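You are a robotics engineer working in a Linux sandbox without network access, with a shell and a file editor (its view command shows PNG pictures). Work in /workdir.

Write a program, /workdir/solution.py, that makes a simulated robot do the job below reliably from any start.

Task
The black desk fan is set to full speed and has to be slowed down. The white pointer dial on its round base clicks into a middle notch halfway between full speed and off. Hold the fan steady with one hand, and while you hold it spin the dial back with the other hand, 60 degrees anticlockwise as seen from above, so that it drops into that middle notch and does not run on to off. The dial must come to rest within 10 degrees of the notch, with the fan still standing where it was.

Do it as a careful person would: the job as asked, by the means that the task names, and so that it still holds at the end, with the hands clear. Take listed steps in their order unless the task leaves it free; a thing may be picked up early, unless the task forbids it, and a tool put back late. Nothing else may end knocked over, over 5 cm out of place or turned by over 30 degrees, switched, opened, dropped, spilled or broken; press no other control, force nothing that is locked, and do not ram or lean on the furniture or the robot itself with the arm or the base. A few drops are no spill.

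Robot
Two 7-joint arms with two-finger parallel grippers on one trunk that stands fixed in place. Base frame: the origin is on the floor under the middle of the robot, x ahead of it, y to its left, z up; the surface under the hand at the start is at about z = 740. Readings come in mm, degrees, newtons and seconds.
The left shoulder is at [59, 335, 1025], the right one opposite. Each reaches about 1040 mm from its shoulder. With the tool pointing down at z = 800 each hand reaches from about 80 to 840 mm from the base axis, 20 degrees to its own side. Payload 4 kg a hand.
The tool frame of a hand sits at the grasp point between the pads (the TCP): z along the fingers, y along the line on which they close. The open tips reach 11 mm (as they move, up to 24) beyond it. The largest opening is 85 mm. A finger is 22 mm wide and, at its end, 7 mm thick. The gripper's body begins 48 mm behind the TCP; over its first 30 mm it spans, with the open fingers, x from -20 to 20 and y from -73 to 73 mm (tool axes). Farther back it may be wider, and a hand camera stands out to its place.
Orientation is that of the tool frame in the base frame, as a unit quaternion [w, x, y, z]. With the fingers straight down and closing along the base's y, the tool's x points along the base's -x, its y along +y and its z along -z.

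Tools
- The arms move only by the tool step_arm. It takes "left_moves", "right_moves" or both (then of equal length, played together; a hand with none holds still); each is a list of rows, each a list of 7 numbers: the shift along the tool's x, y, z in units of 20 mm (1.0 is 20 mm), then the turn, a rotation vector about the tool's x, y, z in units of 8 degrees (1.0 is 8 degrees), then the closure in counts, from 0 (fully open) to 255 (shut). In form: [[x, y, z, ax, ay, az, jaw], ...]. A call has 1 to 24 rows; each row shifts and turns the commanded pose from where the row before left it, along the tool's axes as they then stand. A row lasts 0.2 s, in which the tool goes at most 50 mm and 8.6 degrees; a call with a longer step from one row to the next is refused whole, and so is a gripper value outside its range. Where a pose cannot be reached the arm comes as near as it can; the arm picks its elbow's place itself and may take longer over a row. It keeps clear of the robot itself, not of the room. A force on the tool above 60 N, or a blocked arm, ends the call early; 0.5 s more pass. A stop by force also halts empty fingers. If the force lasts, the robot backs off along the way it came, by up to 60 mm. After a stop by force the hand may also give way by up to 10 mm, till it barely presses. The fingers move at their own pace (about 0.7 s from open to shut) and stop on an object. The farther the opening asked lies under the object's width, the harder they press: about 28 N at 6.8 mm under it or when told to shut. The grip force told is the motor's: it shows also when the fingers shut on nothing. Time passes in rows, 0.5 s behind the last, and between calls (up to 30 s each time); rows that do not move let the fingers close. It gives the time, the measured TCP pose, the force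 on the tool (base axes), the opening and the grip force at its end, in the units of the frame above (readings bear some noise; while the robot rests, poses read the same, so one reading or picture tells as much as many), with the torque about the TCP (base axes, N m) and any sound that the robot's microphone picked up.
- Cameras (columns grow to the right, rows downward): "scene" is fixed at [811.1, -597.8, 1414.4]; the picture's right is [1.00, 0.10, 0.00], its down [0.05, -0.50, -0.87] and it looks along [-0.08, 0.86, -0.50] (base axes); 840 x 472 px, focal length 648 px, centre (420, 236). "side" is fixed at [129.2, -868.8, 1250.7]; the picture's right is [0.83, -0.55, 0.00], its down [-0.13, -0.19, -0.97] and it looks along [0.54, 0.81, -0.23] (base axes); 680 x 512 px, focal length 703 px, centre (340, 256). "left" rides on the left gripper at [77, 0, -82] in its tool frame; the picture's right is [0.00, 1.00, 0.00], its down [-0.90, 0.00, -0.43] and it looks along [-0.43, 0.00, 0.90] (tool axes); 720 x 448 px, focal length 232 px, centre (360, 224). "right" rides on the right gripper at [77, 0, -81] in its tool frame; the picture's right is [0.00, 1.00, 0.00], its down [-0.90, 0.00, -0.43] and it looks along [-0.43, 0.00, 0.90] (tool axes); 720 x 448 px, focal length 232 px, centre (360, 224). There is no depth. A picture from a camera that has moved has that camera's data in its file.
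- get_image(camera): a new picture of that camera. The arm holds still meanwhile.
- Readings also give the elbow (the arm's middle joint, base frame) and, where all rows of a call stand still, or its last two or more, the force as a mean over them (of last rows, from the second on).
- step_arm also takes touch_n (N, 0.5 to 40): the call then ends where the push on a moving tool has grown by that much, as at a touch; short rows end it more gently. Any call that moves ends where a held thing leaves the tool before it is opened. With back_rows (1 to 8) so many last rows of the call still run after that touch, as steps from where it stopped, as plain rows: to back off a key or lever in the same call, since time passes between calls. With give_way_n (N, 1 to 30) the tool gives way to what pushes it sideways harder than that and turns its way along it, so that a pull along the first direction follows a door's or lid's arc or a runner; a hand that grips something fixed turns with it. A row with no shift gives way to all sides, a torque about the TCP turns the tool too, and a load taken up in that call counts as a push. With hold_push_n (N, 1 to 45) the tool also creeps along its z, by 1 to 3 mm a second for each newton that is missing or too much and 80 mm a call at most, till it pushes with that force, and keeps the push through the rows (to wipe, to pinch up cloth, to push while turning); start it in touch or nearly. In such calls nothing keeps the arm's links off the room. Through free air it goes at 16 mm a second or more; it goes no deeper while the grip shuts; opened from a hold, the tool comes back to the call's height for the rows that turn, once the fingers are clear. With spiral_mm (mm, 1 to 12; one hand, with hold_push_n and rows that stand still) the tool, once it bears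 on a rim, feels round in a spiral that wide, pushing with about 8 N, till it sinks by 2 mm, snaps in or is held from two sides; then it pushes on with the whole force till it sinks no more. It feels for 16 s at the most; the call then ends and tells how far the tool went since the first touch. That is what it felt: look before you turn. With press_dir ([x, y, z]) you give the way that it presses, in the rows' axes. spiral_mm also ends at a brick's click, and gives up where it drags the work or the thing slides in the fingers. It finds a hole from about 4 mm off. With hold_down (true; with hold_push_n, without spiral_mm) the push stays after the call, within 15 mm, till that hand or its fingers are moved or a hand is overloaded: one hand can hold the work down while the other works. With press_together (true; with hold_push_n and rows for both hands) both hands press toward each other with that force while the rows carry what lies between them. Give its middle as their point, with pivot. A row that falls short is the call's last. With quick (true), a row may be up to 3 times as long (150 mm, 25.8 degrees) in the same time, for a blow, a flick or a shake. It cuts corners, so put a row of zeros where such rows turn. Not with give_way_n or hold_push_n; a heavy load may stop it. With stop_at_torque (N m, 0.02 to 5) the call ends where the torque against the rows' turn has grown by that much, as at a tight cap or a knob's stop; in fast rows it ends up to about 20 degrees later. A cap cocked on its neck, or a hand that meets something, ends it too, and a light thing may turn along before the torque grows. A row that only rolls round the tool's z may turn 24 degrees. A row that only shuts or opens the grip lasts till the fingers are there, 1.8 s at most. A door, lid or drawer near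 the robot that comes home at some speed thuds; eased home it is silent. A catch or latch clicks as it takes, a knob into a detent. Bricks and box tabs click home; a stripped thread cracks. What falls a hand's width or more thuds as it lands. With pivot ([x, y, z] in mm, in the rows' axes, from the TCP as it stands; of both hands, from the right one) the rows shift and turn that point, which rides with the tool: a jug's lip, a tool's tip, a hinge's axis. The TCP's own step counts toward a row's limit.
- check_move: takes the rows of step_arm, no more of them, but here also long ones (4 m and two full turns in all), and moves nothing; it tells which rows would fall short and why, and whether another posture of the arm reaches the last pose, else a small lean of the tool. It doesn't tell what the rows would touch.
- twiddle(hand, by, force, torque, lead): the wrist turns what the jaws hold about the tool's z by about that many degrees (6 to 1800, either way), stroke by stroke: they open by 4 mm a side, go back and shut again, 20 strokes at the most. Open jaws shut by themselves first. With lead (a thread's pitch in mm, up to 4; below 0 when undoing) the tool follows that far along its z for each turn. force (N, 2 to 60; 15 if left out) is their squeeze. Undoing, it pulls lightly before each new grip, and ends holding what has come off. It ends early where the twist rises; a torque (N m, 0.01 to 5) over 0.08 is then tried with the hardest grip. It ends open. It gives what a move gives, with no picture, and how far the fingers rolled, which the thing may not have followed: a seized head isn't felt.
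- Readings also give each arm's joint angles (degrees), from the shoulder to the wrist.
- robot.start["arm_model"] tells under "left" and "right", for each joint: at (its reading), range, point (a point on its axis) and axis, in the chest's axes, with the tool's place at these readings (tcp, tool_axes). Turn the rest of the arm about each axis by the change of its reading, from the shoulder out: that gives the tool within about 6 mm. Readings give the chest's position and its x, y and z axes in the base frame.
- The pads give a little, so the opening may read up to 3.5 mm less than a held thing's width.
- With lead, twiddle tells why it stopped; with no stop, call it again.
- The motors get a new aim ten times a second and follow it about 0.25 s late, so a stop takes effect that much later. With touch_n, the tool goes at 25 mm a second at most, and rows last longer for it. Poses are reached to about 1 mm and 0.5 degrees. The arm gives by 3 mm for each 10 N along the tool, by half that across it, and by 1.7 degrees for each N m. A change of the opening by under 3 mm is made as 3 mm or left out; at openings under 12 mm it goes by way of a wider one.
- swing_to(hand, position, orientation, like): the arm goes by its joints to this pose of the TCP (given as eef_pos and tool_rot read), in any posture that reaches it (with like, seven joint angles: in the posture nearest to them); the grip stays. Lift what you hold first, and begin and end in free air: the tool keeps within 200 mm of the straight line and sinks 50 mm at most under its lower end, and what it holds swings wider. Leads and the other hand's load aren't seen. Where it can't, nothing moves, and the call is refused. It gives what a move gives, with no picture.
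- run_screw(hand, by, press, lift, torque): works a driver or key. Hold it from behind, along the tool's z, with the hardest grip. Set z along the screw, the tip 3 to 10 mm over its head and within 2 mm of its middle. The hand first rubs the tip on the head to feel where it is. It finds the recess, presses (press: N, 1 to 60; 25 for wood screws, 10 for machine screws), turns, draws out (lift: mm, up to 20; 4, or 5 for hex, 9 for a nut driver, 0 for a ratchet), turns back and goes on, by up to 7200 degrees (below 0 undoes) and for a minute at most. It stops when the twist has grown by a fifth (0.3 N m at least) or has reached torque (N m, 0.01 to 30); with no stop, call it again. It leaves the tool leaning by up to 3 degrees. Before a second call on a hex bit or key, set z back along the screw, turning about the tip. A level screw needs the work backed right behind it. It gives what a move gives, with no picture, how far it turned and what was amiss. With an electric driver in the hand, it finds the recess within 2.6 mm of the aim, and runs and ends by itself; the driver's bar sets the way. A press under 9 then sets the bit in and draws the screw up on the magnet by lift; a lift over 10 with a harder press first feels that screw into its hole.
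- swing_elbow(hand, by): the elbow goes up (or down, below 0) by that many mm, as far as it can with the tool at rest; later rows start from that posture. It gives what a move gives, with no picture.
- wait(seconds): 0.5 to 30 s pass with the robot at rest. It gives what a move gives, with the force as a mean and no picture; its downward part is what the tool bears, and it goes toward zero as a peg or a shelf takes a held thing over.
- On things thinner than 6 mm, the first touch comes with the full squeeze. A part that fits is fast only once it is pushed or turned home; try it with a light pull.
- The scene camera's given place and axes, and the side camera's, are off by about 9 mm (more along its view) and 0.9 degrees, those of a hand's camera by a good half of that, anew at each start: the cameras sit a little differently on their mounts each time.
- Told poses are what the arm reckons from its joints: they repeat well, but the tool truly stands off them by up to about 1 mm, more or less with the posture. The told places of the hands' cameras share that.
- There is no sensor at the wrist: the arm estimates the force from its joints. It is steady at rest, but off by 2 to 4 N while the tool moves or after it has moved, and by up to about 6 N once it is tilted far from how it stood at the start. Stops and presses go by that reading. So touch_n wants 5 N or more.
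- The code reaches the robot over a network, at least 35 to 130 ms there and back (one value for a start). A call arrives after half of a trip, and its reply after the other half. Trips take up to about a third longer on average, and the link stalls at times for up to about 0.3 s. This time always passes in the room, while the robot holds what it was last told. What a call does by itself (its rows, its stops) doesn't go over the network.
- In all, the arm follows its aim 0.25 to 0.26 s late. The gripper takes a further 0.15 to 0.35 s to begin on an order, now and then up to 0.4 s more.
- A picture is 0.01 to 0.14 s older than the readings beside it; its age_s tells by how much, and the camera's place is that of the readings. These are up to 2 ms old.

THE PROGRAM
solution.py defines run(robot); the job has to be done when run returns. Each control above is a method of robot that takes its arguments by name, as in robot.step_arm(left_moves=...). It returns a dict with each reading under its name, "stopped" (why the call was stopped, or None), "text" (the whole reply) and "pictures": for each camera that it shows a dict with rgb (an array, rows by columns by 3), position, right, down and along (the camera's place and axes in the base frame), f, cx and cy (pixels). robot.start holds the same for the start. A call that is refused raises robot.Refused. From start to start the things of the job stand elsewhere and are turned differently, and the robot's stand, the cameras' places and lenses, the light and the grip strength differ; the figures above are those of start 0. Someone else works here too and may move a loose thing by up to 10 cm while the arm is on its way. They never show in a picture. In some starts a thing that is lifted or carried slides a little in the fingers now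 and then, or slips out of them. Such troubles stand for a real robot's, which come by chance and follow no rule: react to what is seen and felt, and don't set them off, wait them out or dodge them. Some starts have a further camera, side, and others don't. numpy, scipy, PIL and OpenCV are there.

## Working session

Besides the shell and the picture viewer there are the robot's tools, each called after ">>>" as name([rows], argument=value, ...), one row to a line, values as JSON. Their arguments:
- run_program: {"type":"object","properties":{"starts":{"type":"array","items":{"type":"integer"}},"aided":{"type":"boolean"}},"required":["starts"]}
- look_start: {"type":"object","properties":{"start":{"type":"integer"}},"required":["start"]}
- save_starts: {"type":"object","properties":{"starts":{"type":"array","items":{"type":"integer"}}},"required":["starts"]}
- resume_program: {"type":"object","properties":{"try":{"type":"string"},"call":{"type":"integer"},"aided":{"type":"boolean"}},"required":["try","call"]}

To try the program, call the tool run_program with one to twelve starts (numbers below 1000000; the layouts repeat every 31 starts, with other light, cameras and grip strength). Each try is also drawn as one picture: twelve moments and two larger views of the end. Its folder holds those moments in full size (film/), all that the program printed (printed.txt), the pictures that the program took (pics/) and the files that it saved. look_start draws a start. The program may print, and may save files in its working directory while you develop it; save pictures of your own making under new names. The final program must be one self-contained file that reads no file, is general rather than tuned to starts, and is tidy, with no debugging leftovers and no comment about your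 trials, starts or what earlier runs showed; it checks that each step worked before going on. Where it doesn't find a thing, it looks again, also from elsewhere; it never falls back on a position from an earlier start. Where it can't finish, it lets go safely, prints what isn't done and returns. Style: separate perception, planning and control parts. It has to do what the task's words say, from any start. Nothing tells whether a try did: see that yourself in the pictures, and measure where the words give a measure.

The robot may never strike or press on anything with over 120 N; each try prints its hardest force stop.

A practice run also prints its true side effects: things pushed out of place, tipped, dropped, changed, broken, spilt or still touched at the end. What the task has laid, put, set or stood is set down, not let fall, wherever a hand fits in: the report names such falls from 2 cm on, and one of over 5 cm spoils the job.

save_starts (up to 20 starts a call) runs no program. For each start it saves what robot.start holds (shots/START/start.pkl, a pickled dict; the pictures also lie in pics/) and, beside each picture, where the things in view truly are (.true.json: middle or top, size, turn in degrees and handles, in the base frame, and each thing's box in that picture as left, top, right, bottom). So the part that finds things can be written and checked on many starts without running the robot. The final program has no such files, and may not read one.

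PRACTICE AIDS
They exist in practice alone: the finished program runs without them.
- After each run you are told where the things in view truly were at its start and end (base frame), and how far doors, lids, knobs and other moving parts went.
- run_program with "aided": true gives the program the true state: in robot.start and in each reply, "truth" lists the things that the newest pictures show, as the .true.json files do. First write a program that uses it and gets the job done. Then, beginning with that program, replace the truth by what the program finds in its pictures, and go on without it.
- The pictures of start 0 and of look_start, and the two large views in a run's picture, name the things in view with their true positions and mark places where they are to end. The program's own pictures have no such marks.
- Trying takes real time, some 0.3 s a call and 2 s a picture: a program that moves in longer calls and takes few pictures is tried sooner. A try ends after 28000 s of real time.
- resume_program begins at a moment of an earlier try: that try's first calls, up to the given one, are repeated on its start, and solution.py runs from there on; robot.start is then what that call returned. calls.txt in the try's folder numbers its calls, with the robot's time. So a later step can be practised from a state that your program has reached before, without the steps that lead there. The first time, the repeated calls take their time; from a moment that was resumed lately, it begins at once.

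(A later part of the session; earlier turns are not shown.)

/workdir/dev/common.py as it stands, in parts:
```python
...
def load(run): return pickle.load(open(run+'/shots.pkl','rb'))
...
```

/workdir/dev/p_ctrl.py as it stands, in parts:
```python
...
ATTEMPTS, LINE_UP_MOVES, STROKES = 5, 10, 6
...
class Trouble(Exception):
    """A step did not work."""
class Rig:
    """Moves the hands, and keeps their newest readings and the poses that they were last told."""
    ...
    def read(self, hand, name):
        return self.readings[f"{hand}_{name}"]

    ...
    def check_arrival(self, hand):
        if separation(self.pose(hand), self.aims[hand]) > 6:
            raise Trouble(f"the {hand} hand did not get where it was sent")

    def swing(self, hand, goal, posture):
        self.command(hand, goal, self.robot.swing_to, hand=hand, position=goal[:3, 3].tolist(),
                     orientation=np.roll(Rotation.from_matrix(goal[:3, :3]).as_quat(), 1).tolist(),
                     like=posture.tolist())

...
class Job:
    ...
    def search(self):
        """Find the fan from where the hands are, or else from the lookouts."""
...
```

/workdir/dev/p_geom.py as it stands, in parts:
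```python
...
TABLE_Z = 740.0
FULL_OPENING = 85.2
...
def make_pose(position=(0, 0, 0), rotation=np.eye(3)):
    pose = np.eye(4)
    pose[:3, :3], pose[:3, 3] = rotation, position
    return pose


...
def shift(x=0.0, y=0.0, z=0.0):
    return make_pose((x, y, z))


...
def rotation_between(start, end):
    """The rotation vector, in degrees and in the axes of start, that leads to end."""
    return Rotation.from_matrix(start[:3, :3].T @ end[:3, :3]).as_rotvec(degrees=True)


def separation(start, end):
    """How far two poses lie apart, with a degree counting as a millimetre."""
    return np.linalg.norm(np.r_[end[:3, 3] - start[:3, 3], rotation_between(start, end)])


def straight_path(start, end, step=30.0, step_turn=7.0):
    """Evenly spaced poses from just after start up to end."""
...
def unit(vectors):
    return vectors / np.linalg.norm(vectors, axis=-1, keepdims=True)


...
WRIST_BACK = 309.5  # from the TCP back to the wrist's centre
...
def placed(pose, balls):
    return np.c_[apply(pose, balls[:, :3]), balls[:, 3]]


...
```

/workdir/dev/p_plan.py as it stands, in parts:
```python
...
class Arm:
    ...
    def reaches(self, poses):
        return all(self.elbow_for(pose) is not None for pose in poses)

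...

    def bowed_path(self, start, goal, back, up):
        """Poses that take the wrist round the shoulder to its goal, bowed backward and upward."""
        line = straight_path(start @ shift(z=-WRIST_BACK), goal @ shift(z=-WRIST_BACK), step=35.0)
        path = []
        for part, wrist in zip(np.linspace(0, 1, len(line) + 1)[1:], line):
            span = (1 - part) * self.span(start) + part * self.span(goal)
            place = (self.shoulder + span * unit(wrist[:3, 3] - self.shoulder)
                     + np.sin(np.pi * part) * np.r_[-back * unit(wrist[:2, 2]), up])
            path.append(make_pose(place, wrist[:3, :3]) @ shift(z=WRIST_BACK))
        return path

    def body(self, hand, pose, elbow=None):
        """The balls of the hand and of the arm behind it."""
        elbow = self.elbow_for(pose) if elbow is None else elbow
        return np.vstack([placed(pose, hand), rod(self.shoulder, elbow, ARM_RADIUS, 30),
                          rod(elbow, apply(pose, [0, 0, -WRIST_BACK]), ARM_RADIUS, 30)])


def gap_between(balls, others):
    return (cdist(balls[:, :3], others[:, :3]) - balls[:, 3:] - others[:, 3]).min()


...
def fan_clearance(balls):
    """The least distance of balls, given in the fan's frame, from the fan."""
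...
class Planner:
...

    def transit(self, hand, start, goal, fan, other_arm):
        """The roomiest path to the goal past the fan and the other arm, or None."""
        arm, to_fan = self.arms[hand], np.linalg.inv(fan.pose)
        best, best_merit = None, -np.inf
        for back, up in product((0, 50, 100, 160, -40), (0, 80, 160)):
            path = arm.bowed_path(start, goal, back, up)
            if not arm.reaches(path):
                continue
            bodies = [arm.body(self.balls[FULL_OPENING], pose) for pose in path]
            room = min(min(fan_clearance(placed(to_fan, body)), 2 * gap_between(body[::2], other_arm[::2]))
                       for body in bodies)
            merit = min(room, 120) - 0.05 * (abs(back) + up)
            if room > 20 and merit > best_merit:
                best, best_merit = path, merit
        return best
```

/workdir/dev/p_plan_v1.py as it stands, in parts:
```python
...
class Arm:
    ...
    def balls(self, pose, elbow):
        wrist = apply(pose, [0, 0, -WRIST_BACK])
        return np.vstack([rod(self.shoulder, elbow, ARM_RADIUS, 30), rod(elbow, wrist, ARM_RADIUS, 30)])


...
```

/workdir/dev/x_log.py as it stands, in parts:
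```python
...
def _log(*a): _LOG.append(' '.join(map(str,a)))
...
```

```bash
cd /workdir; cat dev/p_ctrl.py; cat dev/x_log.py dev/x_stub.py dev/common.py
```

```text
# ---------------------------------------------------------------------------------------------
# Control
# ---------------------------------------------------------------------------------------------

ATTEMPTS, LINE_UP_MOVES, STROKES = 5, 10, 6
LOOKS_ON_THE_WAY_IN = (130.0, CLOSE_UP, 0.0)
REPLAN_SHIFT, MOVED_SHIFT = 14.0, 25.0  # changes in where the fan is seen, before and after going in
TOUCH = 7.0                             # newtons
COLUMN_WIDTHS, DIAL_WIDTHS = (27.0, 52.0), (26.0, 37.0)
NOTCH_TOLERANCE = 6.0


class Trouble(Exception):
    """A step did not work."""


class Rig:
    """Moves the hands, and keeps their newest readings and the poses that they were last told."""

    def __init__(self, robot):
        self.robot = robot
        self.readings = dict(robot.start)
        self.aims = {hand: self.pose(hand) for hand in HANDS}
        self.openings = dict.fromkeys(HANDS, FULL_OPENING)

    def read(self, hand, name):
        return self.readings[f"{hand}_{name}"]

    def pose(self, hand):
        rotation = Rotation.from_quat(np.roll(self.read(hand, "tool_rot"), -1))
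        return make_pose(self.read(hand, "eef_pos"), rotation.as_matrix())

    def picture(self, hand):
        return self.robot.get_image(camera=hand)["pictures"][hand]

    def command(self, hand, goal, control, /, **arguments):
        """Call a control that moves the hand to the goal, and return its reply's text."""
        try:
            reply = control(**arguments)
        except self.robot.Refused as refusal:
            raise Trouble(f"a move of the {hand} hand was refused ({refusal})") from refusal
        self.readings.update(reply)
        self.aims[hand] = goal
        if reply["stopped"] or "commanded pose is now the measured" in reply["text"]:
            self.aims[hand] = self.pose(hand)
            raise Trouble(f"the {hand} hand was stopped ({reply['stopped']})")
        return reply["text"]

    def follow(self, hand, path, **guards):
        """Go through the poses, at least one row to each, and return what the robot told."""
        poses = [self.aims[hand]]
        for pose in path:
            poses += straight_path(poses[-1], pose)
        jaw = float(np.clip((FULL_OPENING - self.openings[hand]) / 0.335, 0, 255))
        rows = [np.r_[(np.linalg.inv(last) @ pose)[:3, 3] / 20, rotation_between(last, pose) / 8, jaw].tolist()
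                for last, pose in zip(poses, poses[1:])]
        return "\n".join(self.command(hand, poses[min(first + 24, len(rows))], self.robot.step_arm,
                                      **{f"{hand}_moves": rows[first:first + 24]}, **guards)
                         for first in range(0, len(rows), 24))

    def check_arrival(self, hand):
        if separation(self.pose(hand), self.aims[hand]) > 6:
            raise Trouble(f"the {hand} hand did not get where it was sent")

    def swing(self, hand, goal, posture):
        self.command(hand, goal, self.robot.swing_to, hand=hand, position=goal[:3, 3].tolist(),
                     orientation=np.roll(Rotation.from_matrix(goal[:3, :3]).as_quat(), 1).tolist(),
                     like=posture.tolist())

    def raise_elbow(self, hand, to):
        rise = to[2] - self.read(hand, "elbow")[2]
        if rise > 25:
            self.command(hand, self.aims[hand], self.robot.swing_elbow, hand=hand, by=float(rise))

    def set_jaws(self, hand, opening):
        self.openings[hand] = opening
        return self.follow(hand, [self.aims[hand]])

    def holds(self, hand, widths):
        return widths[0] < self.read(hand, "opening") < widths[1] and self.read(hand, "finger_force") > 8


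class Job:
    """The steps of the job, each checked before the next."""

    def __init__(self, robot):
        self.rig = Rig(robot)
        self.planner = Planner(robot.start)
        self.mounts = {}  # where each camera sits on its hand
        self.trails = {}  # for each hand that has gone in: its opening, and the poses that led there
        self.fan = None
        self.pointer = FULL_SPEED

    def view(self, hand):
        return View(self.rig.picture(hand), self.rig.pose(hand), self.mounts[hand], self.rig.read(hand, "opening"))

    def get_ready(self, hand):
        """Find where the camera sits on the hand, then take the hand to its first lookout."""
        skyline = skyline_pose(hand, self.rig.read(hand, "joint angles")[-1])
        for change in (shift(), shift(z=40), shift(y=-60 * SIDE[hand], z=70)):
            self.rig.follow(hand, [change @ skyline])
            self.mounts[hand] = find_mount(self.rig.picture(hand))
            if self.mounts[hand] is not None:
                break
        else:
            raise Trouble(f"the {hand} camera does not show its own fingers")
        lookout = lookout_poses(hand)[0]
        self.rig.swing(hand, lookout, self.planner.arms[hand].posture_for(lookout))

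    def travel(self, hand, goal):
        """Take a free hand to the goal, and tell whether there was a way."""
        other, = set(HANDS) - {hand}
        other_arm = self.planner.arms[other].body(self.planner.balls[FULL_OPENING], self.rig.pose(other),
                                                  self.rig.read(other, "elbow"))
        path = self.planner.transit(hand, self.rig.aims[hand], goal, self.fan, other_arm)
        if path:
            self.rig.follow(hand, path)
            self.rig.check_arrival(hand)
        return bool(path)

    def search(self):
        """Find the fan from where the hands are, or else from the lookouts."""
        for lookouts in [(), *zip(*map(lookout_poses, HANDS))]:
            for hand, lookout in zip(HANDS, lookouts):
                if self.fan:
                    self.travel(hand, lookout)
                else:
                    self.rig.follow(hand, [lookout])
            found = find_fan([self.view(hand) for hand in HANDS], self.fan)
            if found:
                self.fan = found
                return
        raise Trouble("the fan was not found")

    def line_up(self):
        """Bring both hands to where their ways in begin, planning anew whenever the fan has moved."""
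        plan = planned_for = None
        for _ in range(LINE_UP_MOVES):
            self.search()
            if plan is None or self.fan.distance_to(planned_for) > REPLAN_SHIFT:
                plan, planned_for = self.planner.plan(self.fan), self.fan
                if plan is None:
                    raise Trouble("the hands cannot reach the fan's column and its dial together")
                waiting = {hand: self.fan.pose @ grasp.pose(back=STAND_OFF) for hand, grasp in plan.grasps.items()}
            if not waiting:
                return plan
            arrived = next((hand for hand, goal in waiting.items() if self.travel(hand, goal)), None)
            if arrived:
                del waiting[arrived]
            else:
                for hand in waiting:
                    self.travel(hand, lookout_poses(hand)[0])
        raise Trouble("the hands could not be lined up with the fan")

    def advance(self, hand, poses, **guards):
        """Follow poses of the fan's frame, and remember them as the way back out."""
        path = [self.fan.pose @ pose for pose in poses]
        self.trails[hand][1].extend(path)
        return self.rig.follow(hand, path, **guards)

    def go_in(self, hand, grasp, watchers):
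        """Bring the open jaws round their part in stages, aiming anew after each."""
        self.rig.set_jaws(hand, grasp.opening)
        self.trails[hand] = (grasp.opening, [self.rig.aims[hand]])
        for far, near in zip((STAND_OFF, *LOOKS_ON_THE_WAY_IN), LOOKS_ON_THE_WAY_IN):
            try:
                self.advance(hand, [grasp.pose(back=back) for back in np.linspace(far, near, 7)], touch_n=TOUCH)
                self.rig.check_arrival(hand)
            except Trouble:
                self.planner.disfavour(grasp)
                raise
            elbow = self.planner.arms[hand].elbow_for(self.rig.aims[hand])
            if near and elbow is not None:
                self.rig.raise_elbow(hand, elbow)
            found = track_fan([self.view(watcher) for watcher in watchers], self.fan)
            if found is None or found.distance_to(self.fan) > MOVED_SHIFT:
                raise Trouble("the fan did not stay where it was seen")
            self.fan = found
        self.advance(hand, [grasp.pose()])

    def grip(self, hand, widths, part):
        self.rig.set_jaws(hand, 0.0)
        if not self.rig.holds(hand, widths):
            raise Trouble(f"the {hand} hand did not get hold of the {part}")

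    def turn_dial(self, plan):
        """Turn the dial stroke by stroke until its pointer is seen at the middle notch."""
        hand, grasp, swept = plan.turner, plan.twist, 0.0

        def go_round(to):
            nonlocal swept
            angles, swept = np.linspace(swept, to, int(abs(to - swept) / 3) + 2)[1:], to
            return self.advance(hand, [grasp.pose(angle) for angle in angles])

        for _ in range(STROKES):
            missing = MIDDLE_NOTCH - self.pointer
            if abs(missing) < NOTCH_TOLERANCE:
                return
            stroke = missing / np.ceil(abs(missing) / (grasp.sweep + 2))
            go_round(max(-stroke, 0.0))
            self.grip(hand, DIAL_WIDTHS, "dial")
            if not self.rig.holds(plan.holder, COLUMN_WIDTHS):
                raise Trouble(f"the {plan.holder} hand lost its hold of the column")
            go_round(swept + stroke)
            self.rig.set_jaws(hand, grasp.opening)
            self.pointer = read_pointer(self.view(hand), self.fan)
        raise Trouble("the dial did not come to rest in the middle notch")

    def withdraw(self):
        """Let go and back out along the way in, the hand that went in last first."""
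        for hand in reversed(list(self.trails)):
            opening, trail = self.trails.pop(hand)
            self.rig.set_jaws(hand, opening)
            nearest = np.argmin([separation(pose, self.rig.aims[hand]) for pose in trail])
            self.rig.follow(hand, trail[nearest::-1])

    def do(self):
        for hand in HANDS:
            self.get_ready(hand)
        for attempts_left in reversed(range(ATTEMPTS)):
            try:
                plan = self.line_up()
                self.go_in(plan.holder, plan.hold, HANDS)
                self.grip(plan.holder, COLUMN_WIDTHS, "column")
                self.go_in(plan.turner, plan.twist, [plan.turner])
                self.turn_dial(plan)
                return
            except Trouble as trouble:
                if not attempts_left:
                    raise
                print(f"Starting over: {trouble}.")
            finally:
                self.withdraw()


def run(robot):
    try:
        Job(robot).do()
    except Trouble as trouble:
        print(f"The fan has not been slowed down as asked: {trouble}.")
    else:
        print("The dial is in the middle notch, and the hands are clear.")

# ---- development harness ----
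import pickle,time as _time
DEV=dict(truth={},shots=[],job=None,tag='',low=9999)
_LOG=[]
def _log(*a): _LOG.append(' '.join(map(str,a)))
class Spy:
    def __init__(s,robot): s.robot=robot; s.start=robot.start; s.Refused=robot.Refused; s.note(robot.start)
    def note(s,r):
        for t in r.get('truth',[]): DEV['truth'][t['name']]=t
    def __getattr__(s,n):
        def call(**kw):
            r=getattr(s.robot,n)(**kw); s.note(r); return r
        return call
def _true():
    tr=DEV['truth']
    if 'desk fan' not in tr or 'desk fan speed dial' not in tr: return None,None
    f=tr['desk fan']; k=tr['desk fan speed dial']; a=np.radians(f['yaw']-90)
    c=(np.array(f['handles'][0][:2])+np.array(k['pivot'][:2])-65*np.array([np.cos(a),np.sin(a)]))/2
    return Fan(float(c[0]),float(c[1]),(f['yaw']-90)%360),180-k['now']
def _f(f): return f and '(%.1f %.1f %.1f)'%(f.x,f.y,f.facing)
_cmd=Rig.command
def _command(s,hand_,goal,control,/,**kw):
    try: return _cmd(s,hand_,goal,control,**kw)
    finally:
        r=s.readings; h=hand_; q=s.pose(h); t,p=_true()
        extra=[l for l in r['text'].split('\n') if not l.startswith(('left_','right_','chest','clock','left joints','right joints'))]
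        DEV["low"]=min(DEV["low"],r[h+"_elbow"][2])
        _log(f"{r['clock']:.1f} {DEV['tag']} {h} at",np.round(q[:3,3]).astype(int),'err',np.round(q[:3,3]-goal[:3,3],1),np.round(rotation_between(goal,q),1),'F',r[h+'_contact_force'],'op',r[h+'_opening'],r[h+'_finger_force'],'q',np.round(r[h+'_joint angles']).astype(int),'el',round(r[h+'_elbow'][2]),extra or '',_f(t) or '',p or '')
Rig.command=lambda s,hand_,/,*a,**kw:_command(s,hand_,*a,**kw)
_pic=Rig.picture
def _picture(s,h):
    p=_pic(s,h)
    DEV['shots'].append(dict(tag=DEV['tag'],cam=h,pic=p,truth=dict(DEV['truth']),tool=s.pose(h),opening=s.read(h,'opening'),clock=s.readings['clock'],fan=DEV['job'].fan and (DEV['job'].fan.x,DEV['job'].fan.y,DEV['job'].fan.facing)))
    return p
Rig.picture=_picture
def _tagged(name):
    fn=getattr(Job,name)
    def w(s,*a,**k):
        old=DEV['tag']; DEV['tag']=name+('' if name!='go_in' else ('_dial' if a[1].sweep else '_col')); DEV['job']=s
        try: return fn(s,*a,**k)
        finally: DEV['tag']=old
    setattr(Job,name,w)
for _n in ('get_ready','travel','search','go_in','grip','turn_dial','withdraw'): _tagged(_n)
_plan=Planner.plan
def _planlog(s,fan):
    p=_plan(s,fan)
    if p: h,w=p.hold,p.twist; _log('PLAN',_f(fan),p.holder,h.bearing,h.dip,h.point[2],h.roll,h.swerve,'|',w.bearing,w.sweep,w.dip,w.swerve)
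    return p
Planner.plan=_planlog
def _logged(name):
    fn=globals()[name]
    def w(*a,**k):
        t0=_time.process_time(); r=fn(*a,**k); t,p=_true()
        _log('   SEE',name,_f(r) if isinstance(r,Fan) else r if name!='find_mount' or r is None else np.round(r[:3,3],1),'true',_f(t),p,DEV.pop('note',''),'%.1fs'%(_time.process_time()-t0))
        return r
    globals()[name]=w
for _n in ('find_mount','find_fan','track_fan','read_pointer'): _logged(_n)
_run=run
def run(robot):
    try: _run(Spy(robot))
    finally:
        pickle.dump(DEV['shots'],open('shots.pkl','wb')); open('log.txt','w').write('\n'.join(_LOG)+'\n'); print('lowest elbow',DEV['low'],'plans',sum(l.startswith('PLAN') for l in _LOG),'clicks',sum('click' in l for l in _LOG))

class View:
    def __init__(s,*a): pass
def find_mount(p): return np.eye(4)
def find_fan(v,near): return _true()[0]
def track_fan(v,near): return _true()[0]
def read_pointer(v,f): return _true()[1]
import pickle,json,glob,sys,time,os
from PIL import Image,ImageDraw
exec(open('dev/p_geom.py').read()+(open('dev/p_see.py').read() if os.path.exists('dev/p_see.py') else '')+open('dev/p_plan.py').read())
def load(run): return pickle.load(open(run+'/shots.pkl','rb'))
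def true_fan(tr):
    f=tr['desk fan']; k=tr['desk fan speed dial']; a=np.radians(f['yaw']-90)
    c=(np.array(f['handles'][0][:2])+np.array(k['pivot'][:2])-65*np.array([np.cos(a),np.sin(a)]))/2
    return Fan(*c,(f['yaw']-90)%360)
def true_pointer(tr): return 180-tr['desk fan speed dial']['now']
def layout(s):
    t=json.load(open(f'shots/{s}/pics/000_scene.true.json'))['things']
    f=[x for x in t if x['name']=='desk fan'][0]
    return Fan(*f['handles'][0][:2], (f['yaw']-90)%360)
def cam_pose(p): return make_pose(p['position'],np.transpose([p['right'],p['down'],p['along']]))
def proj(p,P,cam=None):
    q=apply(np.linalg.inv(cam_pose(p) if cam is None else cam),P); return np.c_[p['cx']+p['f']*q[:,0]/q[:,2],p['cy']+p['f']*q[:,1]/q[:,2]]
```

```bash
cd /workdir; cut -c1-420 runs/008_start3/log.txt; cat runs/008_start3/printed.txt
```

```text
6.4 get_ready left at [ 450  380 1190] err [-0.2  0.1  0. ] [-0.  0.  0.] F [0.8, -0.6, 0.5] op 85.3 0.0 q [ -86   50 -144  118   73   78  156] el 1297  (725.9 99.7 191.0) 60.0
   SEE find_mount [0. 0. 0.] true (725.9 99.7 191.0) 60.0  0.0s
19.2 get_ready left at [ 490  400 1210] err [-0.5 -0.2 -0.1] [0.  0.  0.2] F [1.6, -1.7, 0.6] op 85.3 0.1 q [-70  11 -29  93 127 -83 -80] el 1439  (725.9 99.7 191.0) 60.0
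21.8 get_ready right at [ 450 -380 1190] err [-0.1  0.2 -0.4] [-0.1  0.1 -0.1] F [-4.8, 1.8, -1.1] op 85.3 0.0 q [ -3 -23   9 119 -13  34 165] el 1413  (725.9 99.7 191.0) 60.0
   SEE find_mount [0. 0. 0.] true (725.9 99.7 191.0) 60.0  0.0s
34.9 get_ready right at [ 480 -380 1210] err [-0.2  0.1 -0.3] [-0.1 -0.2  0.2] F [0.4, 0.3, 0.4] op 85.3 0.1 q [-64  12 -24  91 127 -88 -77] el 1438  (725.9 99.7 191.0) 60.0
   SEE find_fan (725.9 99.7 191.0) true (725.9 99.7 191.0) 60.0  0.0s
PLAN (725.9 99.7 191.0) left -100.0 3 85 -8.0 15 | -16.0 60 18 -15
40.2 travel left at [667 304 871] err [-0.5  0.1  0.1] [0.3 0.  0.2] F [0.2, -1.8, 1.0] op 85.3 0.1 q [-44  80 -34  70 128 -74 -44] el 1104  (725.9 99.7 191.0) 60.0
   SEE find_fan (725.9 99.7 191.0) true (725.9 99.7 191.0) 60.0  0.0s
47.4 travel right at [ 637  -62 1362] err [ 0.  -1.8 -0.5] [ 0.5 -0.1 -0.9] F [-2.5, 0.6, -0.2] op 85.3 0.1 q [  50    7   28   74  176  -36 -176] el 1442  (725.9 99.7 191.0) 60.0
48.2 travel right at [ 637  -62 1362] err [ 155.6 -259.3  402.4] [ 30.1  -5.  -14.6] F [-2.4, 0.7, -0.3] op 85.3 0.0 q [  50    7   28   74  176  -36 -176] el 1442 ['right hand out of reach, approached as far as the arm can: row 1 (row 1: joint 5, 7 at its end (1 is at the shoulder); short by 31.0 mm and 2.0 degrees)'] (725.9 99.7 191.0) 60.0
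53.1 travel right at [ 631 -112 1248] err [ 169.4 -272.6  406.1] [ 30.3  -4.9 -14.7] F [-3.5, 1.3, -0.5] op 85.3 0.1 q [ 100   25  101  101  116  -25 -132] el 1405  (725.9 99.7 191.0) 60.0
   SEE find_fan (725.9 99.7 191.0) true (725.9 99.7 191.0) 60.0  0.0s
PLAN (725.9 99.7 191.0) left -100.0 3 85 -8.0 15 | -16.0 60 18 -15
55.7 travel left at [667 304 870] err [-0.6  0.2 -0.3] [ 0.3 -0.2  0. ] F [0.9, -1.9, 0.8] op 85.3 0.1 q [-44  80 -34  70 128 -74 -44] el 1105  (725.9 99.7 191.0) 60.0
   SEE find_fan (725.9 99.7 191.0) true (725.9 99.7 191.0) 60.0  0.0s
56.8 travel right at [ 631 -112 1248] err [ 169.4 -272.6  406. ] [ 30.2  -5.  -14.8] F [-3.7, 1.3, -0.4] op 85.3 0.0 q [ 100   25  102  101  116  -25 -132] el 1404  (725.9 99.7 191.0) 60.0
   SEE find_fan (725.9 99.7 191.0) true (725.9 99.7 191.0) 60.0  0.0s
PLAN (725.9 99.7 191.0) left -100.0 3 85 -8.0 15 | -16.0 60 18 -15
59.9 travel left at [667 304 870] err [-0.6  0.2 -0.3] [ 0.3 -0.2  0. ] F [0.9, -1.9, 0.8] op 85.3 0.0 q [-44  80 -34  70 128 -74 -44] el 1105  (725.9 99.7 191.0) 60.0
   SEE find_fan (725.9 99.7 191.0) true (725.9 99.7 191.0) 60.0  0.0s
61.0 travel right at [ 631 -112 1248] err [ 169.4 -272.6  406. ] [ 30.2  -5.  -14.8] F [-3.8, 1.4, -0.4] op 85.3 0.0 q [ 100   25  102  101  116  -25 -132] el 1404  (725.9 99.7 191.0) 60.0
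   SEE find_fan (725.9 99.7 191.0) true (725.9 99.7 191.0) 60.0  0.0s
PLAN (725.9 99.7 191.0) left -100.0 3 85 -8.0 15 | -16.0 60 18 -15
63.7 travel left at [667 304 870] err [-0.6  0.2 -0.3] [ 0.3 -0.2  0. ] F [0.8, -1.8, 0.7] op 85.3 0.0 q [-44  80 -34  70 128 -74 -44] el 1105  (725.9 99.7 191.0) 60.0
   SEE find_fan (725.9 99.7 191.0) true (725.9 99.7 191.0) 60.0  0.0s
64.8 travel right at [ 631 -112 1248] err [ 169.4 -272.6  406. ] [ 30.2  -5.  -14.8] F [-3.7, 1.3, -0.3] op 85.3 0.1 q [ 100   25  102  101  116  -25 -132] el 1404  (725.9 99.7 191.0) 60.0
   SEE find_fan (725.9 99.7 191.0) true (725.9 99.7 191.0) 60.0  0.0s
PLAN (725.9 99.7 191.0) left -100.0 3 85 -8.0 15 | -16.0 60 18 -15
67.3 travel left at [667 304 870] err [-0.6  0.2 -0.3] [ 0.3 -0.2  0. ] F [0.8, -1.9, 0.7] op 85.3 0.0 q [-44  80 -34  70 128 -74 -44] el 1105  (725.9 99.7 191.0) 60.0
   SEE find_fan (725.9 99.7 191.0) true (725.9 99.7 191.0) 60.0  0.0s
68.4 travel right at [ 631 -112 1248] err [ 169.4 -272.6  406. ] [ 30.2  -5.  -14.8] F [-3.7, 1.4, -0.4] op 85.3 0.0 q [ 100   25  102  101  116  -25 -132] el 1404  (725.9 99.7 191.0) 60.0
Starting over: the right hand did not get where it was sent.
Starting over: the right hand did not get where it was sent.
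Starting over: the right hand did not get where it was sent.
Starting over: the right hand did not get where it was sent.
The fan has not been slowed down as asked: the right hand did not get where it was sent.
lowest elbow 1103.9 plans 5 clicks 0
```

```bash
cd /workdir; grep -rl check_move runs dev *.py 2>/dev/null | head; cat dev/t_plan.py; python - <<'E'
import pickle
s=pickle.load(open('shots/3/start.pkl','rb'))
print(s.keys()); print(s['arm_model']['right']['range'])
E
```

```text
runs/004_start1/calls.txt
runs/004_start1/solution.py
runs/003_start1/calls.txt
runs/003_start1/solution.py
exec(open('dev/common.py').read())
d=pickle.load(open('shots/0/start.pkl','rb'))
t=time.time(); P=Planner(d); print(time.time()-t,len(P.holds),len(P.twists))
for h in HANDS:
    for p in lookout_poses(h): print(h,P.arms[h].span(p),apply(p,[0,0,-WRIST_BACK]).round(),P.arms[h].posture_for(p).round())
def show(s,f):
    t=time.time(); p=P.plan(f); t=time.time()-t
    if p is None: print(s,f,'none',t); return
    cl=lambda g:min(fan_clearance(placed(q,palm_balls(g.opening))) for q in g.near_poses())
    cc=lambda g:min(cord_clearance(placed(q,hand_balls(g.opening)),f) for q in g.near_poses()+g.far_poses())
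    rm=lambda h,g:724-max(P.arms[h].span(f.pose@q) for q in g.near_poses())
    at={h:lookout_poses(h)[0] for h in HANDS}; tr=[]
    for h,g in p.grasps.items():
        o=HANDS[1-HANDS.index(h)]; ob=P.arms[o].body(P.balls[FULL_OPENING],at[o]); goal=f.pose@g.pose(back=STAND_OFF)
        path=P.transit(h,at[h],goal,f,ob); at[h]=goal
        tr.append(path and [round(min(fan_clearance(placed(np.linalg.inv(f.pose),P.arms[h].body(P.balls[FULL_OPENING],q))) for q in pp)) for pp in (path,path[-1:])])
    h,w=p.hold,p.twist
    print(s,round(f.x),round(f.y),round(f.facing),'hold',p.holder,h.bearing,h.dip,h.point[2],h.roll,'sw',h.swerve,'cl %.0f cord %.0f rm %.0f'%(cl(h),cc(h),rm(p.holder,h)),'| twist',w.bearing,w.sweep,w.dip,'sw',w.swerve,'cl %.0f cord %.0f rm %.0f'%(cl(w),cc(w),rm(p.turner,w)),'gap %.0f t %.1f'%(P.gap(p,f),t),tr)
if __name__=='__main__' and len(sys.argv)==1:
    for s in sorted(range(31),key=lambda s:layout(s).facing): show(s,layout(s))
else:
    for x,y in ((600,30),(750,130),(780,0),(880,60)):
        for a in (30,45,60,120,180,240,300,315,330): show('',Fan(x,y,a))
dict_keys(['stopped', 'text', 'clock', 'left_eef_pos', 'left_tool_rot', 'left_contact_force', 'left_moment', 'left_opening', 'left_finger_force', 'left_joint angles', 'left_elbow', 'right_eef_pos', 'right_tool_rot', 'right_contact_force', 'right_moment', 'right_opening', 'right_finger_force', 'right_joint angles', 'right_elbow', 'chest position', 'chest axes', 'pictures', 'arm_model'])
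[[-175.0, 175.0], [-126.0, 126.0], [-175.0, 175.0], [2.0, 145.0], [-175.0, 175.0], [-117.0, 117.0], [-175.0, 175.0]]
```

```bash
cd /workdir; grep -n -i -A3 check_move runs/004_start1/solution.py | head -30; grep -i -n -E "check|would|reach" runs/004_start1/printed.txt runs/003_start1/printed.txt | cut -c1-400 | head -20; grep check_move runs/004_start1/calls.txt | head -3 | cut -c1-300
```

```text
32:    print(robot.check_move(right_moves=[[0,0,-3,0,5,0,0]]))
33-    pickle.dump(shots,open('shots.pkl','wb'))
runs/004_start1/printed.txt:29:{'stopped': None, 'text': 'every row is in reach', 'every row is in reach': '', 'truth': [{'name': 'desk fan', 'centre': [792.0, 26.0, 939.0], 'size': [268.0, 220.0, 399.0], 'yaw': -93.0, 'tilt': 0, 'foot_top_z': [740.0, 1139.0], 'handles': [[787.0, 26.0, 877.0]]}, {'name': 'desk fan speed dial', 'centre': [722.0, 30.0, 787.0], 'handles': [[722.0, 30.0, 786.0]], 'mov
runs/003_start1/printed.txt:29:{'stopped': None, 'text': 'every row is in reach', 'every row is in reach': '', 'truth': [{'name': 'desk fan', 'centre': [792.0, 26.0, 939.0], 'size': [268.0, 220.0, 399.0], 'yaw': -93.0, 'tilt': 0, 'foot_top_z': [740.0, 1139.0], 'handles': [[787.0, 26.0, 877.0]]}, {'name': 'desk fan speed dial', 'centre': [722.0, 30.0, 787.0], 'handles': [[722.0, 30.0, 786.0]], 'mov
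15 14.5 s check_move
```

```bash
cd /workdir; python - <<'E'
import re
s=open('dev/p_plan.py').read()
old=s[s.index('    def bowed_path'):s.index('    def body(')]
new='''    def bowed_path(self, start, goal, back, up, wide):
        """Poses that take the wrist past the shoulder, widely or closely, bowed backward and upward."""
        line = straight_path(start @ shift(z=-WRIST_BACK), goal @ shift(z=-WRIST_BACK), step=35.0)
        path = []
        for part, wrist in zip(np.linspace(0, 1, len(line) + 1)[1:], line):
            bow = np.sin(np.pi * part) * np.r_[-back * unit(wrist[:2, 2]), up]
            offset = wrist[:3, 3] + bow - self.shoulder
            even = (1 - part) * self.span(start) + part * self.span(goal)
            span = max(np.linalg.norm(offset), even if wide else min(even, 330.0))
            path.append(make_pose(self.shoulder + span * unit(offset), wrist[:3, :3]) @ shift(z=WRIST_BACK))
        return path

'''
s=s.replace(old,new)
old=s[s.index('    def transit('):]
new='''    def transits(self, hand, start, goal, fan, other_arm):
        """Paths to the goal past the fan and the other arm, the roomy and short ones first."""
        arm, to_fan = self.arms[hand], np.linalg.inv(fan.pose)
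        rated = []
        for back, up, wide in product((0, 60, 130, -50), (0, 80, 160, -80), (False, True)):
            path = arm.bowed_path(start, goal, back, up, wide)
            if not arm.reaches(path):
                continue
            bodies = [arm.body(self.balls[FULL_OPENING], pose) for pose in path]
            room = min(min(fan_clearance(placed(to_fan, body)), 2 * gap_between(body[::2], other_arm[::2]),
                           3 * (body[:, 2] - body[:, 3] - TABLE_Z).min()) for body in bodies)
            length = sum(separation(*step) for step in zip(path, path[1:]))
            if room > 20:
                rated.append((min(room, 100) - 0.1 * length, path))
        return [path for _, path in sorted(rated, key=lambda item: -item[0])]
'''
s=s.replace(old,new)
open('dev/p_plan.py','w').write(s)
s=open('dev/t_plan.py').read()
s=s.replace("path=P.transit(h,at[h],goal,f,ob); at[h]=goal","t0=time.time(); paths=P.transits(h,at[h],goal,f,ob); at[h]=goal; path=paths and paths[0]")
s=s.replace("for pp in (path,path[-1:])])","for pp in (path,path[-1:])]+[len(paths),len(path),round(max(q[2,3] for q in path)),round(time.time()-t0,1)])")
open('dev/t_plan.py','w').write(s)
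E
python dev/t_plan.py | cut -c1-230
```

```text
2.383436441421509 524 452
left 507.79250049685197 [ 318.  598. 1374.] [-73.  11. -32.  92. 127. -83. -81.]
left 660.9874609207602 [ 526.  612. 1402.] [-35.  34.  -9.  52. 130. -98. -90.]
left 506.9139081154868 [ 349.  389. 1437.] [  42.   -6.   48.   95.  148.  -54. -128.]
right 515.6257857643217 [ 333. -598. 1374.] [-68.  12. -29.  91. 128. -87. -78.]
right 670.3388011284298 [ 551. -591. 1402.] [ -31.   36.   -8.   48.  130. -101.  -90.]
right 521.0109059741427 [ 375. -380. 1437.] [ -72.    5.  -68.   89.  145.  -59. -120.]
8 781 95 74 hold right 136.0 0 100 0.0 sw 0 cl 29 cord 13 rm 173 | twist 32.0 32 12 sw 15 cl 14 cord 37 rm 39 gap 25 t 1.4 [[124, 124, 32, 19, 1179, 0.4], [126, 149, 15, 15, 1168, 0.2]]
27 909 30 74 hold right 152.0 0 108 0.0 sw 0 cl 22 cord 12 rm 59 | twist 56.0 32 8 sw 0 cl 7 cord 17 rm 36 gap 23 t 0.9 [[111, 111, 30, 17, 1176, 0.4], [143, 143, 22, 17, 1173, 0.2]]
22 859 48 98 hold right 120.0 0 90 0.0 sw 0 cl 19 cord 10 rm 115 | twist 16.0 32 15 sw 0 cl 17 cord 54 rm 41 gap 22 t 0.7 [[127, 127, 31, 18, 1177, 0.4], [174, 179, 16, 16, 1171, 0.3]]
25 822 -3 100 hold right 128.0 0 108 0.0 sw 0 cl 22 cord 9 rm 141 | twist 4.0 60 10 sw 0 cl 14 cord 39 rm 26 gap 23 t 1.5 [[127, 127, 30, 16, 1174, 0.6], [181, 182, 20, 18, 1175, 0.5]]
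16 797 78 103 hold right 124.0 0 108 0.0 sw 0 cl 20 cord 11 rm 148 | twist 0.0 60 12 sw 15 cl 15 cord 43 rm 42 gap 23 t 1.4 [[125, 125, 30, 17, 1176, 0.6], [164, 180, 15, 15, 1168, 0.3]]
5 772 31 129 hold right 116.0 0 108 0.0 sw 0 cl 17 cord 12 rm 116 | twist -36.0 60 18 sw 0 cl 19 cord 75 rm 49 gap 42 t 1.3 [[115, 115, 23, 16, 1174, 0.5], [159, 159, 15, 17, 1173, 0.4]]
19 775 64 145 hold right 108.0 0 100 0.0 sw 0 cl 17 cord 7 rm 69 | twist -40.0 60 18 sw 0 cl 19 cord 75 rm 123 gap 31 t 1.3 [[110, 110, 23, 17, 1175, 0.5], [143, 155, 15, 15, 1169, 0.3]]
0 834 67 149 hold right 104.0 5 90 8.0 sw 0 cl 18 cord 11 rm 16 | twist -40.0 60 18 sw 0 cl 19 cord 75 rm 89 gap 26 t 1.2 [[111, 111, 23, 18, 1177, 0.5], [151, 155, 16, 16, 1171, 0.3]]
15 842 58 154 hold right 92.0 3 85 16.0 sw 0 cl 17 cord 9 rm 39 | twist -48.0 60 15 sw 0 cl 17 cord 76 rm 67 gap 21 t 1.7 [[102, 102, 29, 18, 1176, 0.6], [143, 148, 16, 16, 1171, 0.2]]
2 754 29 157 hold right 104.0 5 90 8.0 sw 0 cl 18 cord 6 rm 56 | twist -40.0 60 18 sw 0 cl 19 cord 75 rm 211 gap 26 t 0.8 [[105, 111, 22, 17, 1175, 0.3], [151, 155, 22, 14, 1166, 0.2]]
13 786 53 171 hold right 88.0 0 90 16.0 sw 0 cl 14 cord 6 rm 27 | twist -52.0 60 15 sw 0 cl 17 cord 77 rm 192 gap 23 t 1.0 [[98, 98, 23, 18, 1177, 0.3], [139, 144, 22, 14, 1165, 0.4]]
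23 789 81 172 hold right 84.0 0 90 16.0 sw 0 cl 11 cord 10 rm 35 | twist -52.0 60 15 sw 0 cl 17 cord 77 rm 193 gap 22 t 1.7 [[97, 97, 23, 18, 1177, 0.5], [134, 144, 22, 14, 1165, 0.4]]
14 789 100 173 hold right 88.0 0 90 16.0 sw 0 cl 14 cord 6 rm 7 | twist -52.0 60 15 sw 0 cl 17 cord 77 rm 197 gap 23 t 1.8 [[98, 98, 27, 19, 1178, 0.7], [130, 144, 22, 14, 1165, 0.4]]
1 787 26 177 hold right 84.0 0 90 16.0 sw 0 cl 11 cord 8 rm 18 | twist -52.0 60 15 sw 0 cl 17 cord 77 rm 216 gap 22 t 1.6 [[97, 97, 22, 19, 1191, 0.6], [143, 144, 28, 14, 1165, 0.4]]
3 726 100 191 hold left -100.0 3 85 -8.0 sw 15 cl 17 cord 84 rm 25 | twist -16.0 60 18 sw -15 cl 18 cord 59 rm 169 gap 21 t 1.1 [[99, 99, 15, 16, 1172, 0.2], [112, 164, 15, 28, 1205, 0.5]]
28 771 87 201 hold left -104.0 0 90 -0.0 sw 0 cl 16 cord 84 rm 19 | twist -16.0 60 18 sw 0 cl 18 cord 59 rm 173 gap 22 t 0.8 [[108, 112, 14, 19, 1178, 0.2], [116, 178, 26, 22, 1193, 0.4]]
20 774 134 202 hold left -104.0 0 90 -0.0 sw 15 cl 16 cord 84 rm 13 | twist -16.0 60 18 sw 0 cl 18 cord 59 rm 154 gap 22 t 1.3 [[99, 99, 14, 16, 1172, 0.2], [143, 178, 26, 23, 1194, 0.6]]
10 563 17 208 hold left -140.0 3 85 -0.0 sw 15 cl 20 cord 67 rm 53 | twist 28.0 32 12 sw 15 cl 15 cord 43 rm 258 gap 23 t 1.6 [[128, 135, 21, 17, 1174, 0.3], [153, 153, 23, 14, 1165, 0.2]]
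26 761 132 218 hold left -112.0 3 85 -0.0 sw 0 cl 20 cord 79 rm 75 | twist -36.0 60 18 sw 0 cl 19 cord 75 rm 168 gap 24 t 0.8 [[120, 121, 12, 17, 1174, 0.2], [130, 159, 20, 24, 1194, 0.5]]
30 711 118 231 hold left -136.0 3 85 -0.0 sw 0 cl 20 cord 68 rm 60 | twist -36.0 60 18 sw 0 cl 19 cord 75 rm 166 gap 22 t 1.1 [[132, 133, 12, 18, 1176, 0.2], [93, 159, 31, 21, 1204, 0.4]]
9 887 73 235 hold left -116.0 5 90 -0.0 sw 0 cl 23 cord 79 rm 31 | twist -44.0 60 18 sw 0 cl 18 cord 75 rm 18 gap 24 t 1.1 [[122, 122, 21, 17, 1175, 0.4], [151, 151, 32, 20, 1179, 0.6]]
29 584 68 242 hold left -164.0 3 85 -0.0 sw 0 cl 20 cord 62 rm 86 | twist -16.0 60 18 sw 30 cl 18 cord 57 rm 128 gap 30 t 3.2 [[109, 122, 15, 18, 1176, 0.3], [178, 180, 23, 14, 1166, 0.3]]
21 726 134 259 hold left -164.0 3 85 -0.0 sw 15 cl 20 cord 62 rm 42 | twist -44.0 60 18 sw 0 cl 18 cord 75 rm 23 gap 21 t 2.2 [[126, 126, 12, 16, 1172, 0.3], [134, 151, 32, 17, 1173, 0.7]]
11 700 48 262 hold left -172.0 3 85 -0.0 sw 0 cl 20 cord 62 rm 52 | twist -44.0 60 18 sw 15 cl 18 cord 73 rm 36 gap 24 t 1.4 [[121, 122, 16, 18, 1176, 0.4], [165, 166, 30, 14, 1166, 0.6]]
17 906 93 262 hold left -140.0 5 90 -0.0 sw 0 cl 29 cord 69 rm 26 | twist -60.0 32 12 sw 0 cl 15 cord 89 rm 43 gap 18 t 2.0 [[127, 127, 21, 17, 1175, 0.5], [138, 138, 32, 19, 1177, 0.8]]
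4 718 167 264 hold left -168.0 3 85 -0.0 sw 30 cl 20 cord 62 rm 46 | twist -52.0 60 15 sw 0 cl 17 cord 76 rm 33 gap 21 t 1.5 [[132, 132, 15, 15, 1170, 0.3], [119, 144, 32, 18, 1175, 0.6]]
12 850 96 275 hold left -164.0 5 90 -0.0 sw 0 cl 18 cord 64 rm 25 | twist -64.0 32 10 sw 0 cl 14 cord 83 rm 44 gap 23 t 1.6 [[111, 119, 15, 17, 1175, 0.4], [136, 136, 31, 18, 1175, 0.7]]
6 699 150 277 hold left -180.0 3 85 -0.0 sw 15 cl 20 cord 59 rm 75 | twist -64.0 60 12 sw 0 cl 14 cord 74 rm 31 gap 24 t 1.6 [[120, 122, 12, 15, 1170, 0.3], [112, 136, 31, 18, 1175, 0.7]]
7 772 15 281 hold left -180.0 3 85 -0.0 sw 0 cl 20 cord 59 rm 47 | twist -52.0 32 15 sw 0 cl 17 cord 74 rm 31 gap 24 t 1.2 [[113, 123, 21, 18, 1176, 0.5], [144, 144, 29, 15, 1168, 0.5]]
24 745 140 282 hold left -172.0 3 85 -0.0 sw 0 cl 20 cord 62 rm 110 | twist -52.0 32 15 sw 0 cl 17 cord 73 rm 44 gap 23 t 1.3 [[122, 122, 12, 16, 1172, 0.3], [144, 144, 31, 16, 1171, 0.6]]
18 803 26 285 hold left -176.0 3 85 -0.0 sw 0 cl 20 cord 62 rm 59 | twist -64.0 32 10 sw 0 cl 14 cord 75 rm 33 gap 23 t 1.2 [[118, 122, 21, 17, 1174, 0.5], [136, 136, 30, 16, 1171, 0.6]]
```

```bash
cd /workdir; python - <<'E'
s=open('dev/p_ctrl.py').read()
old=s[s.index('    def command('):s.index('    def swing(')]
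new='''    def ask(self, control, /, **arguments):
        try:
            return control(**arguments)
        except self.robot.Refused as refusal:
            raise Trouble(f"a move was refused ({refusal})") from refusal

    def command(self, hand, goal, control, /, **arguments):
        """Call a control that moves the hand to the goal, and return its reply's text."""
        reply = self.ask(control, **arguments)
        self.readings.update(reply)
        if reply["stopped"] or separation(self.pose(hand), goal) > ARRIVAL_TOLERANCE:
            self.aims[hand] = self.pose(hand)
            raise Trouble(f"the {hand} hand did not get where it was sent ({reply['stopped'] or 'it fell short'})")
        self.aims[hand] = self.pose(hand) if "commanded pose is now the measured" in reply["text"] else goal
        return reply["text"]

    def rows(self, hand, poses):
        """The rows that lead from the hand's aim through the poses."""
        jaw = np.clip((FULL_OPENING - self.openings[hand]) / OPENING_PER_COUNT, 0, 255)
        return [np.r_[(np.linalg.inv(last) @ pose)[:3, 3] / 20, rotation_between(last, pose) / 8, jaw].tolist()
                for last, pose in zip([self.aims[hand], *poses], poses)]

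    def can_follow(self, hand, path):
        picks = np.unique(np.linspace(0, len(path) - 1, ROWS_PER_CALL).round().astype(int))
        rows = self.rows(hand, [path[pick] for pick in picks])
        return "every row is in reach" in self.ask(self.robot.check_move, **{f"{hand}_moves": rows})["text"]

    def follow(self, hand, path, **guards):
        """Go through the poses, at least one row to each, and return what the robot told."""
        poses = [pose for leg in zip([self.aims[hand], *path], path) for pose in straight_path(*leg)]
        batches = [poses[first:first + ROWS_PER_CALL] for first in range(0, len(poses), ROWS_PER_CALL)]
        return "\\n".join(self.command(hand, batch[-1], self.robot.step_arm,
                                      **{f"{hand}_moves": self.rows(hand, batch)}, **guards) for batch in batches)

'''
s=s.replace(old,new)
old=s[s.index('        path = self.planner.transit('):s.index('    def search(')]
new='''        for path in self.planner.transits(hand, self.rig.aims[hand], goal, self.fan, other_arm)[:PATHS_CHECKED]:
            if self.rig.can_follow(hand, path):
                self.rig.follow(hand, path)
                return True
        return False

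'''
s=s.replace(old,new)
s=s.replace("                self.rig.check_arrival(hand)\n","")
s=s.replace("ATTEMPTS, LINE_UP_MOVES, STROKES = 5, 10, 6\n","ROWS_PER_CALL, OPENING_PER_COUNT, ARRIVAL_TOLERANCE = 24, 0.335, 9.0\nATTEMPTS, LINE_UP_MOVES, PATHS_CHECKED, STROKES = 5, 10, 12, 6\n")
open('dev/p_ctrl.py','w').write(s)
s=open('dev/x_log.py').read()
s=s.replace("_pic=Rig.picture","""_can=Rig.can_follow
def _canlog(s,h,p):
    r=_can(s,h,p); _log('   CHECK',h,len(p),r); return r
Rig.can_follow=_canlog
_pic=Rig.picture""")
open('dev/x_log.py','w').write(s)
E
cat dev/p_geom.py dev/x_stub.py dev/p_plan.py dev/p_ctrl.py dev/x_log.py > solution.py; python -c "import solution"; cat dev/sheet.py; grep -h " err " runs/008_start*/log.txt | grep -v travel | python -c "
import sys,re,numpy as np
m=[]
for l in sys.stdin:
    a=re.search(r'err \[(.*?)\] \[(.*?)\]',l); v=np.array((a.group(1)+' '+a.group(2)).split(),float); m.append((np.linalg.norm(v),l[:150]))
m.sort(reverse=True); print(*m[:6],sep='\n')"
```

```text
import pickle,sys,numpy as np
from PIL import Image,ImageDraw
sh=pickle.load(open(sys.argv[1]+'/shots.pkl','rb'))
sel=[s for s in sh if s['cam'] in('left','right')]
if len(sys.argv)>2: sel=[sel[int(i)] for i in sys.argv[2].split(',')]
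sel=sel[:12]
S=Image.new('RGB',(720*3,448*((len(sel)+2)//3)))
for i,s in enumerate(sel):
    im=Image.fromarray(s['pic']['rgb']); ImageDraw.Draw(im).text((5,5),s['tag']+' '+s['cam'],fill=(255,0,0)); S.paste(im,(720*(i%3),448*(i//3)))
S.save('view/a.png')
(np.float64(2.8844410203711917), '103.8 withdraw right at [784  42 830] err [0.3 1.3 0.2] [ 0.3  0.4 -2.5] F [0.4, 2.0, -2.2] op 59.7 0.0 q [  2  92 -14  36  93 -72 -64] el 1015  (785.')
(np.float64(2.137755832643195), '102.8 withdraw left at [913  96 795] err [-1.5 -1.1  1. ] [ 0.1  0.1 -0.3] F [0.6, -1.7, -1.5] op 54.4 0.0 q [ -4  84 -32  68  22 -44  19] el 1069  (9')
(np.float64(1.8947295321496416), '88.2 turn_dial left at [913  96 795] err [-1.  -0.9  1.3] [-0.2 -0.1  0.2] F [2.4, 0.6, -0.2] op 54.4 0.0 q [  2  82 -21  68  15 -47  13] el 1088  (90')
(np.float64(1.697056274847714), '69.8 grip right at [831  54 831] err [ 0.7 -0.9 -0.1] [-0.3 -0.2 -1.2] F [0.7, 2.4, -2.8] op 36.0 26.9 q [  4  90 -14  33  94 -62 -63] el 1025  (833.9')
(np.float64(1.6340134638368191), '81.6 go_in_dial right at [467 -72 794] err [ 0.  -1.1 -1.2] [ 0.1  0.  -0.1] F [-1.1, -3.2, -3.1] op 54.3 0.2 q [ -6  77  -8 136  54 -90  32] el 1117 ')
(np.float64(1.61245154965971), '67.2 grip right at [784  42 831] err [0.3 0.4 0.8] [ 0.1  0.1 -1.3] F [-0.8, 0.4, -1.8] op 40.5 31.0 q [  2  91 -14  37  93 -72 -65] el 1018  (786.1 5')
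```

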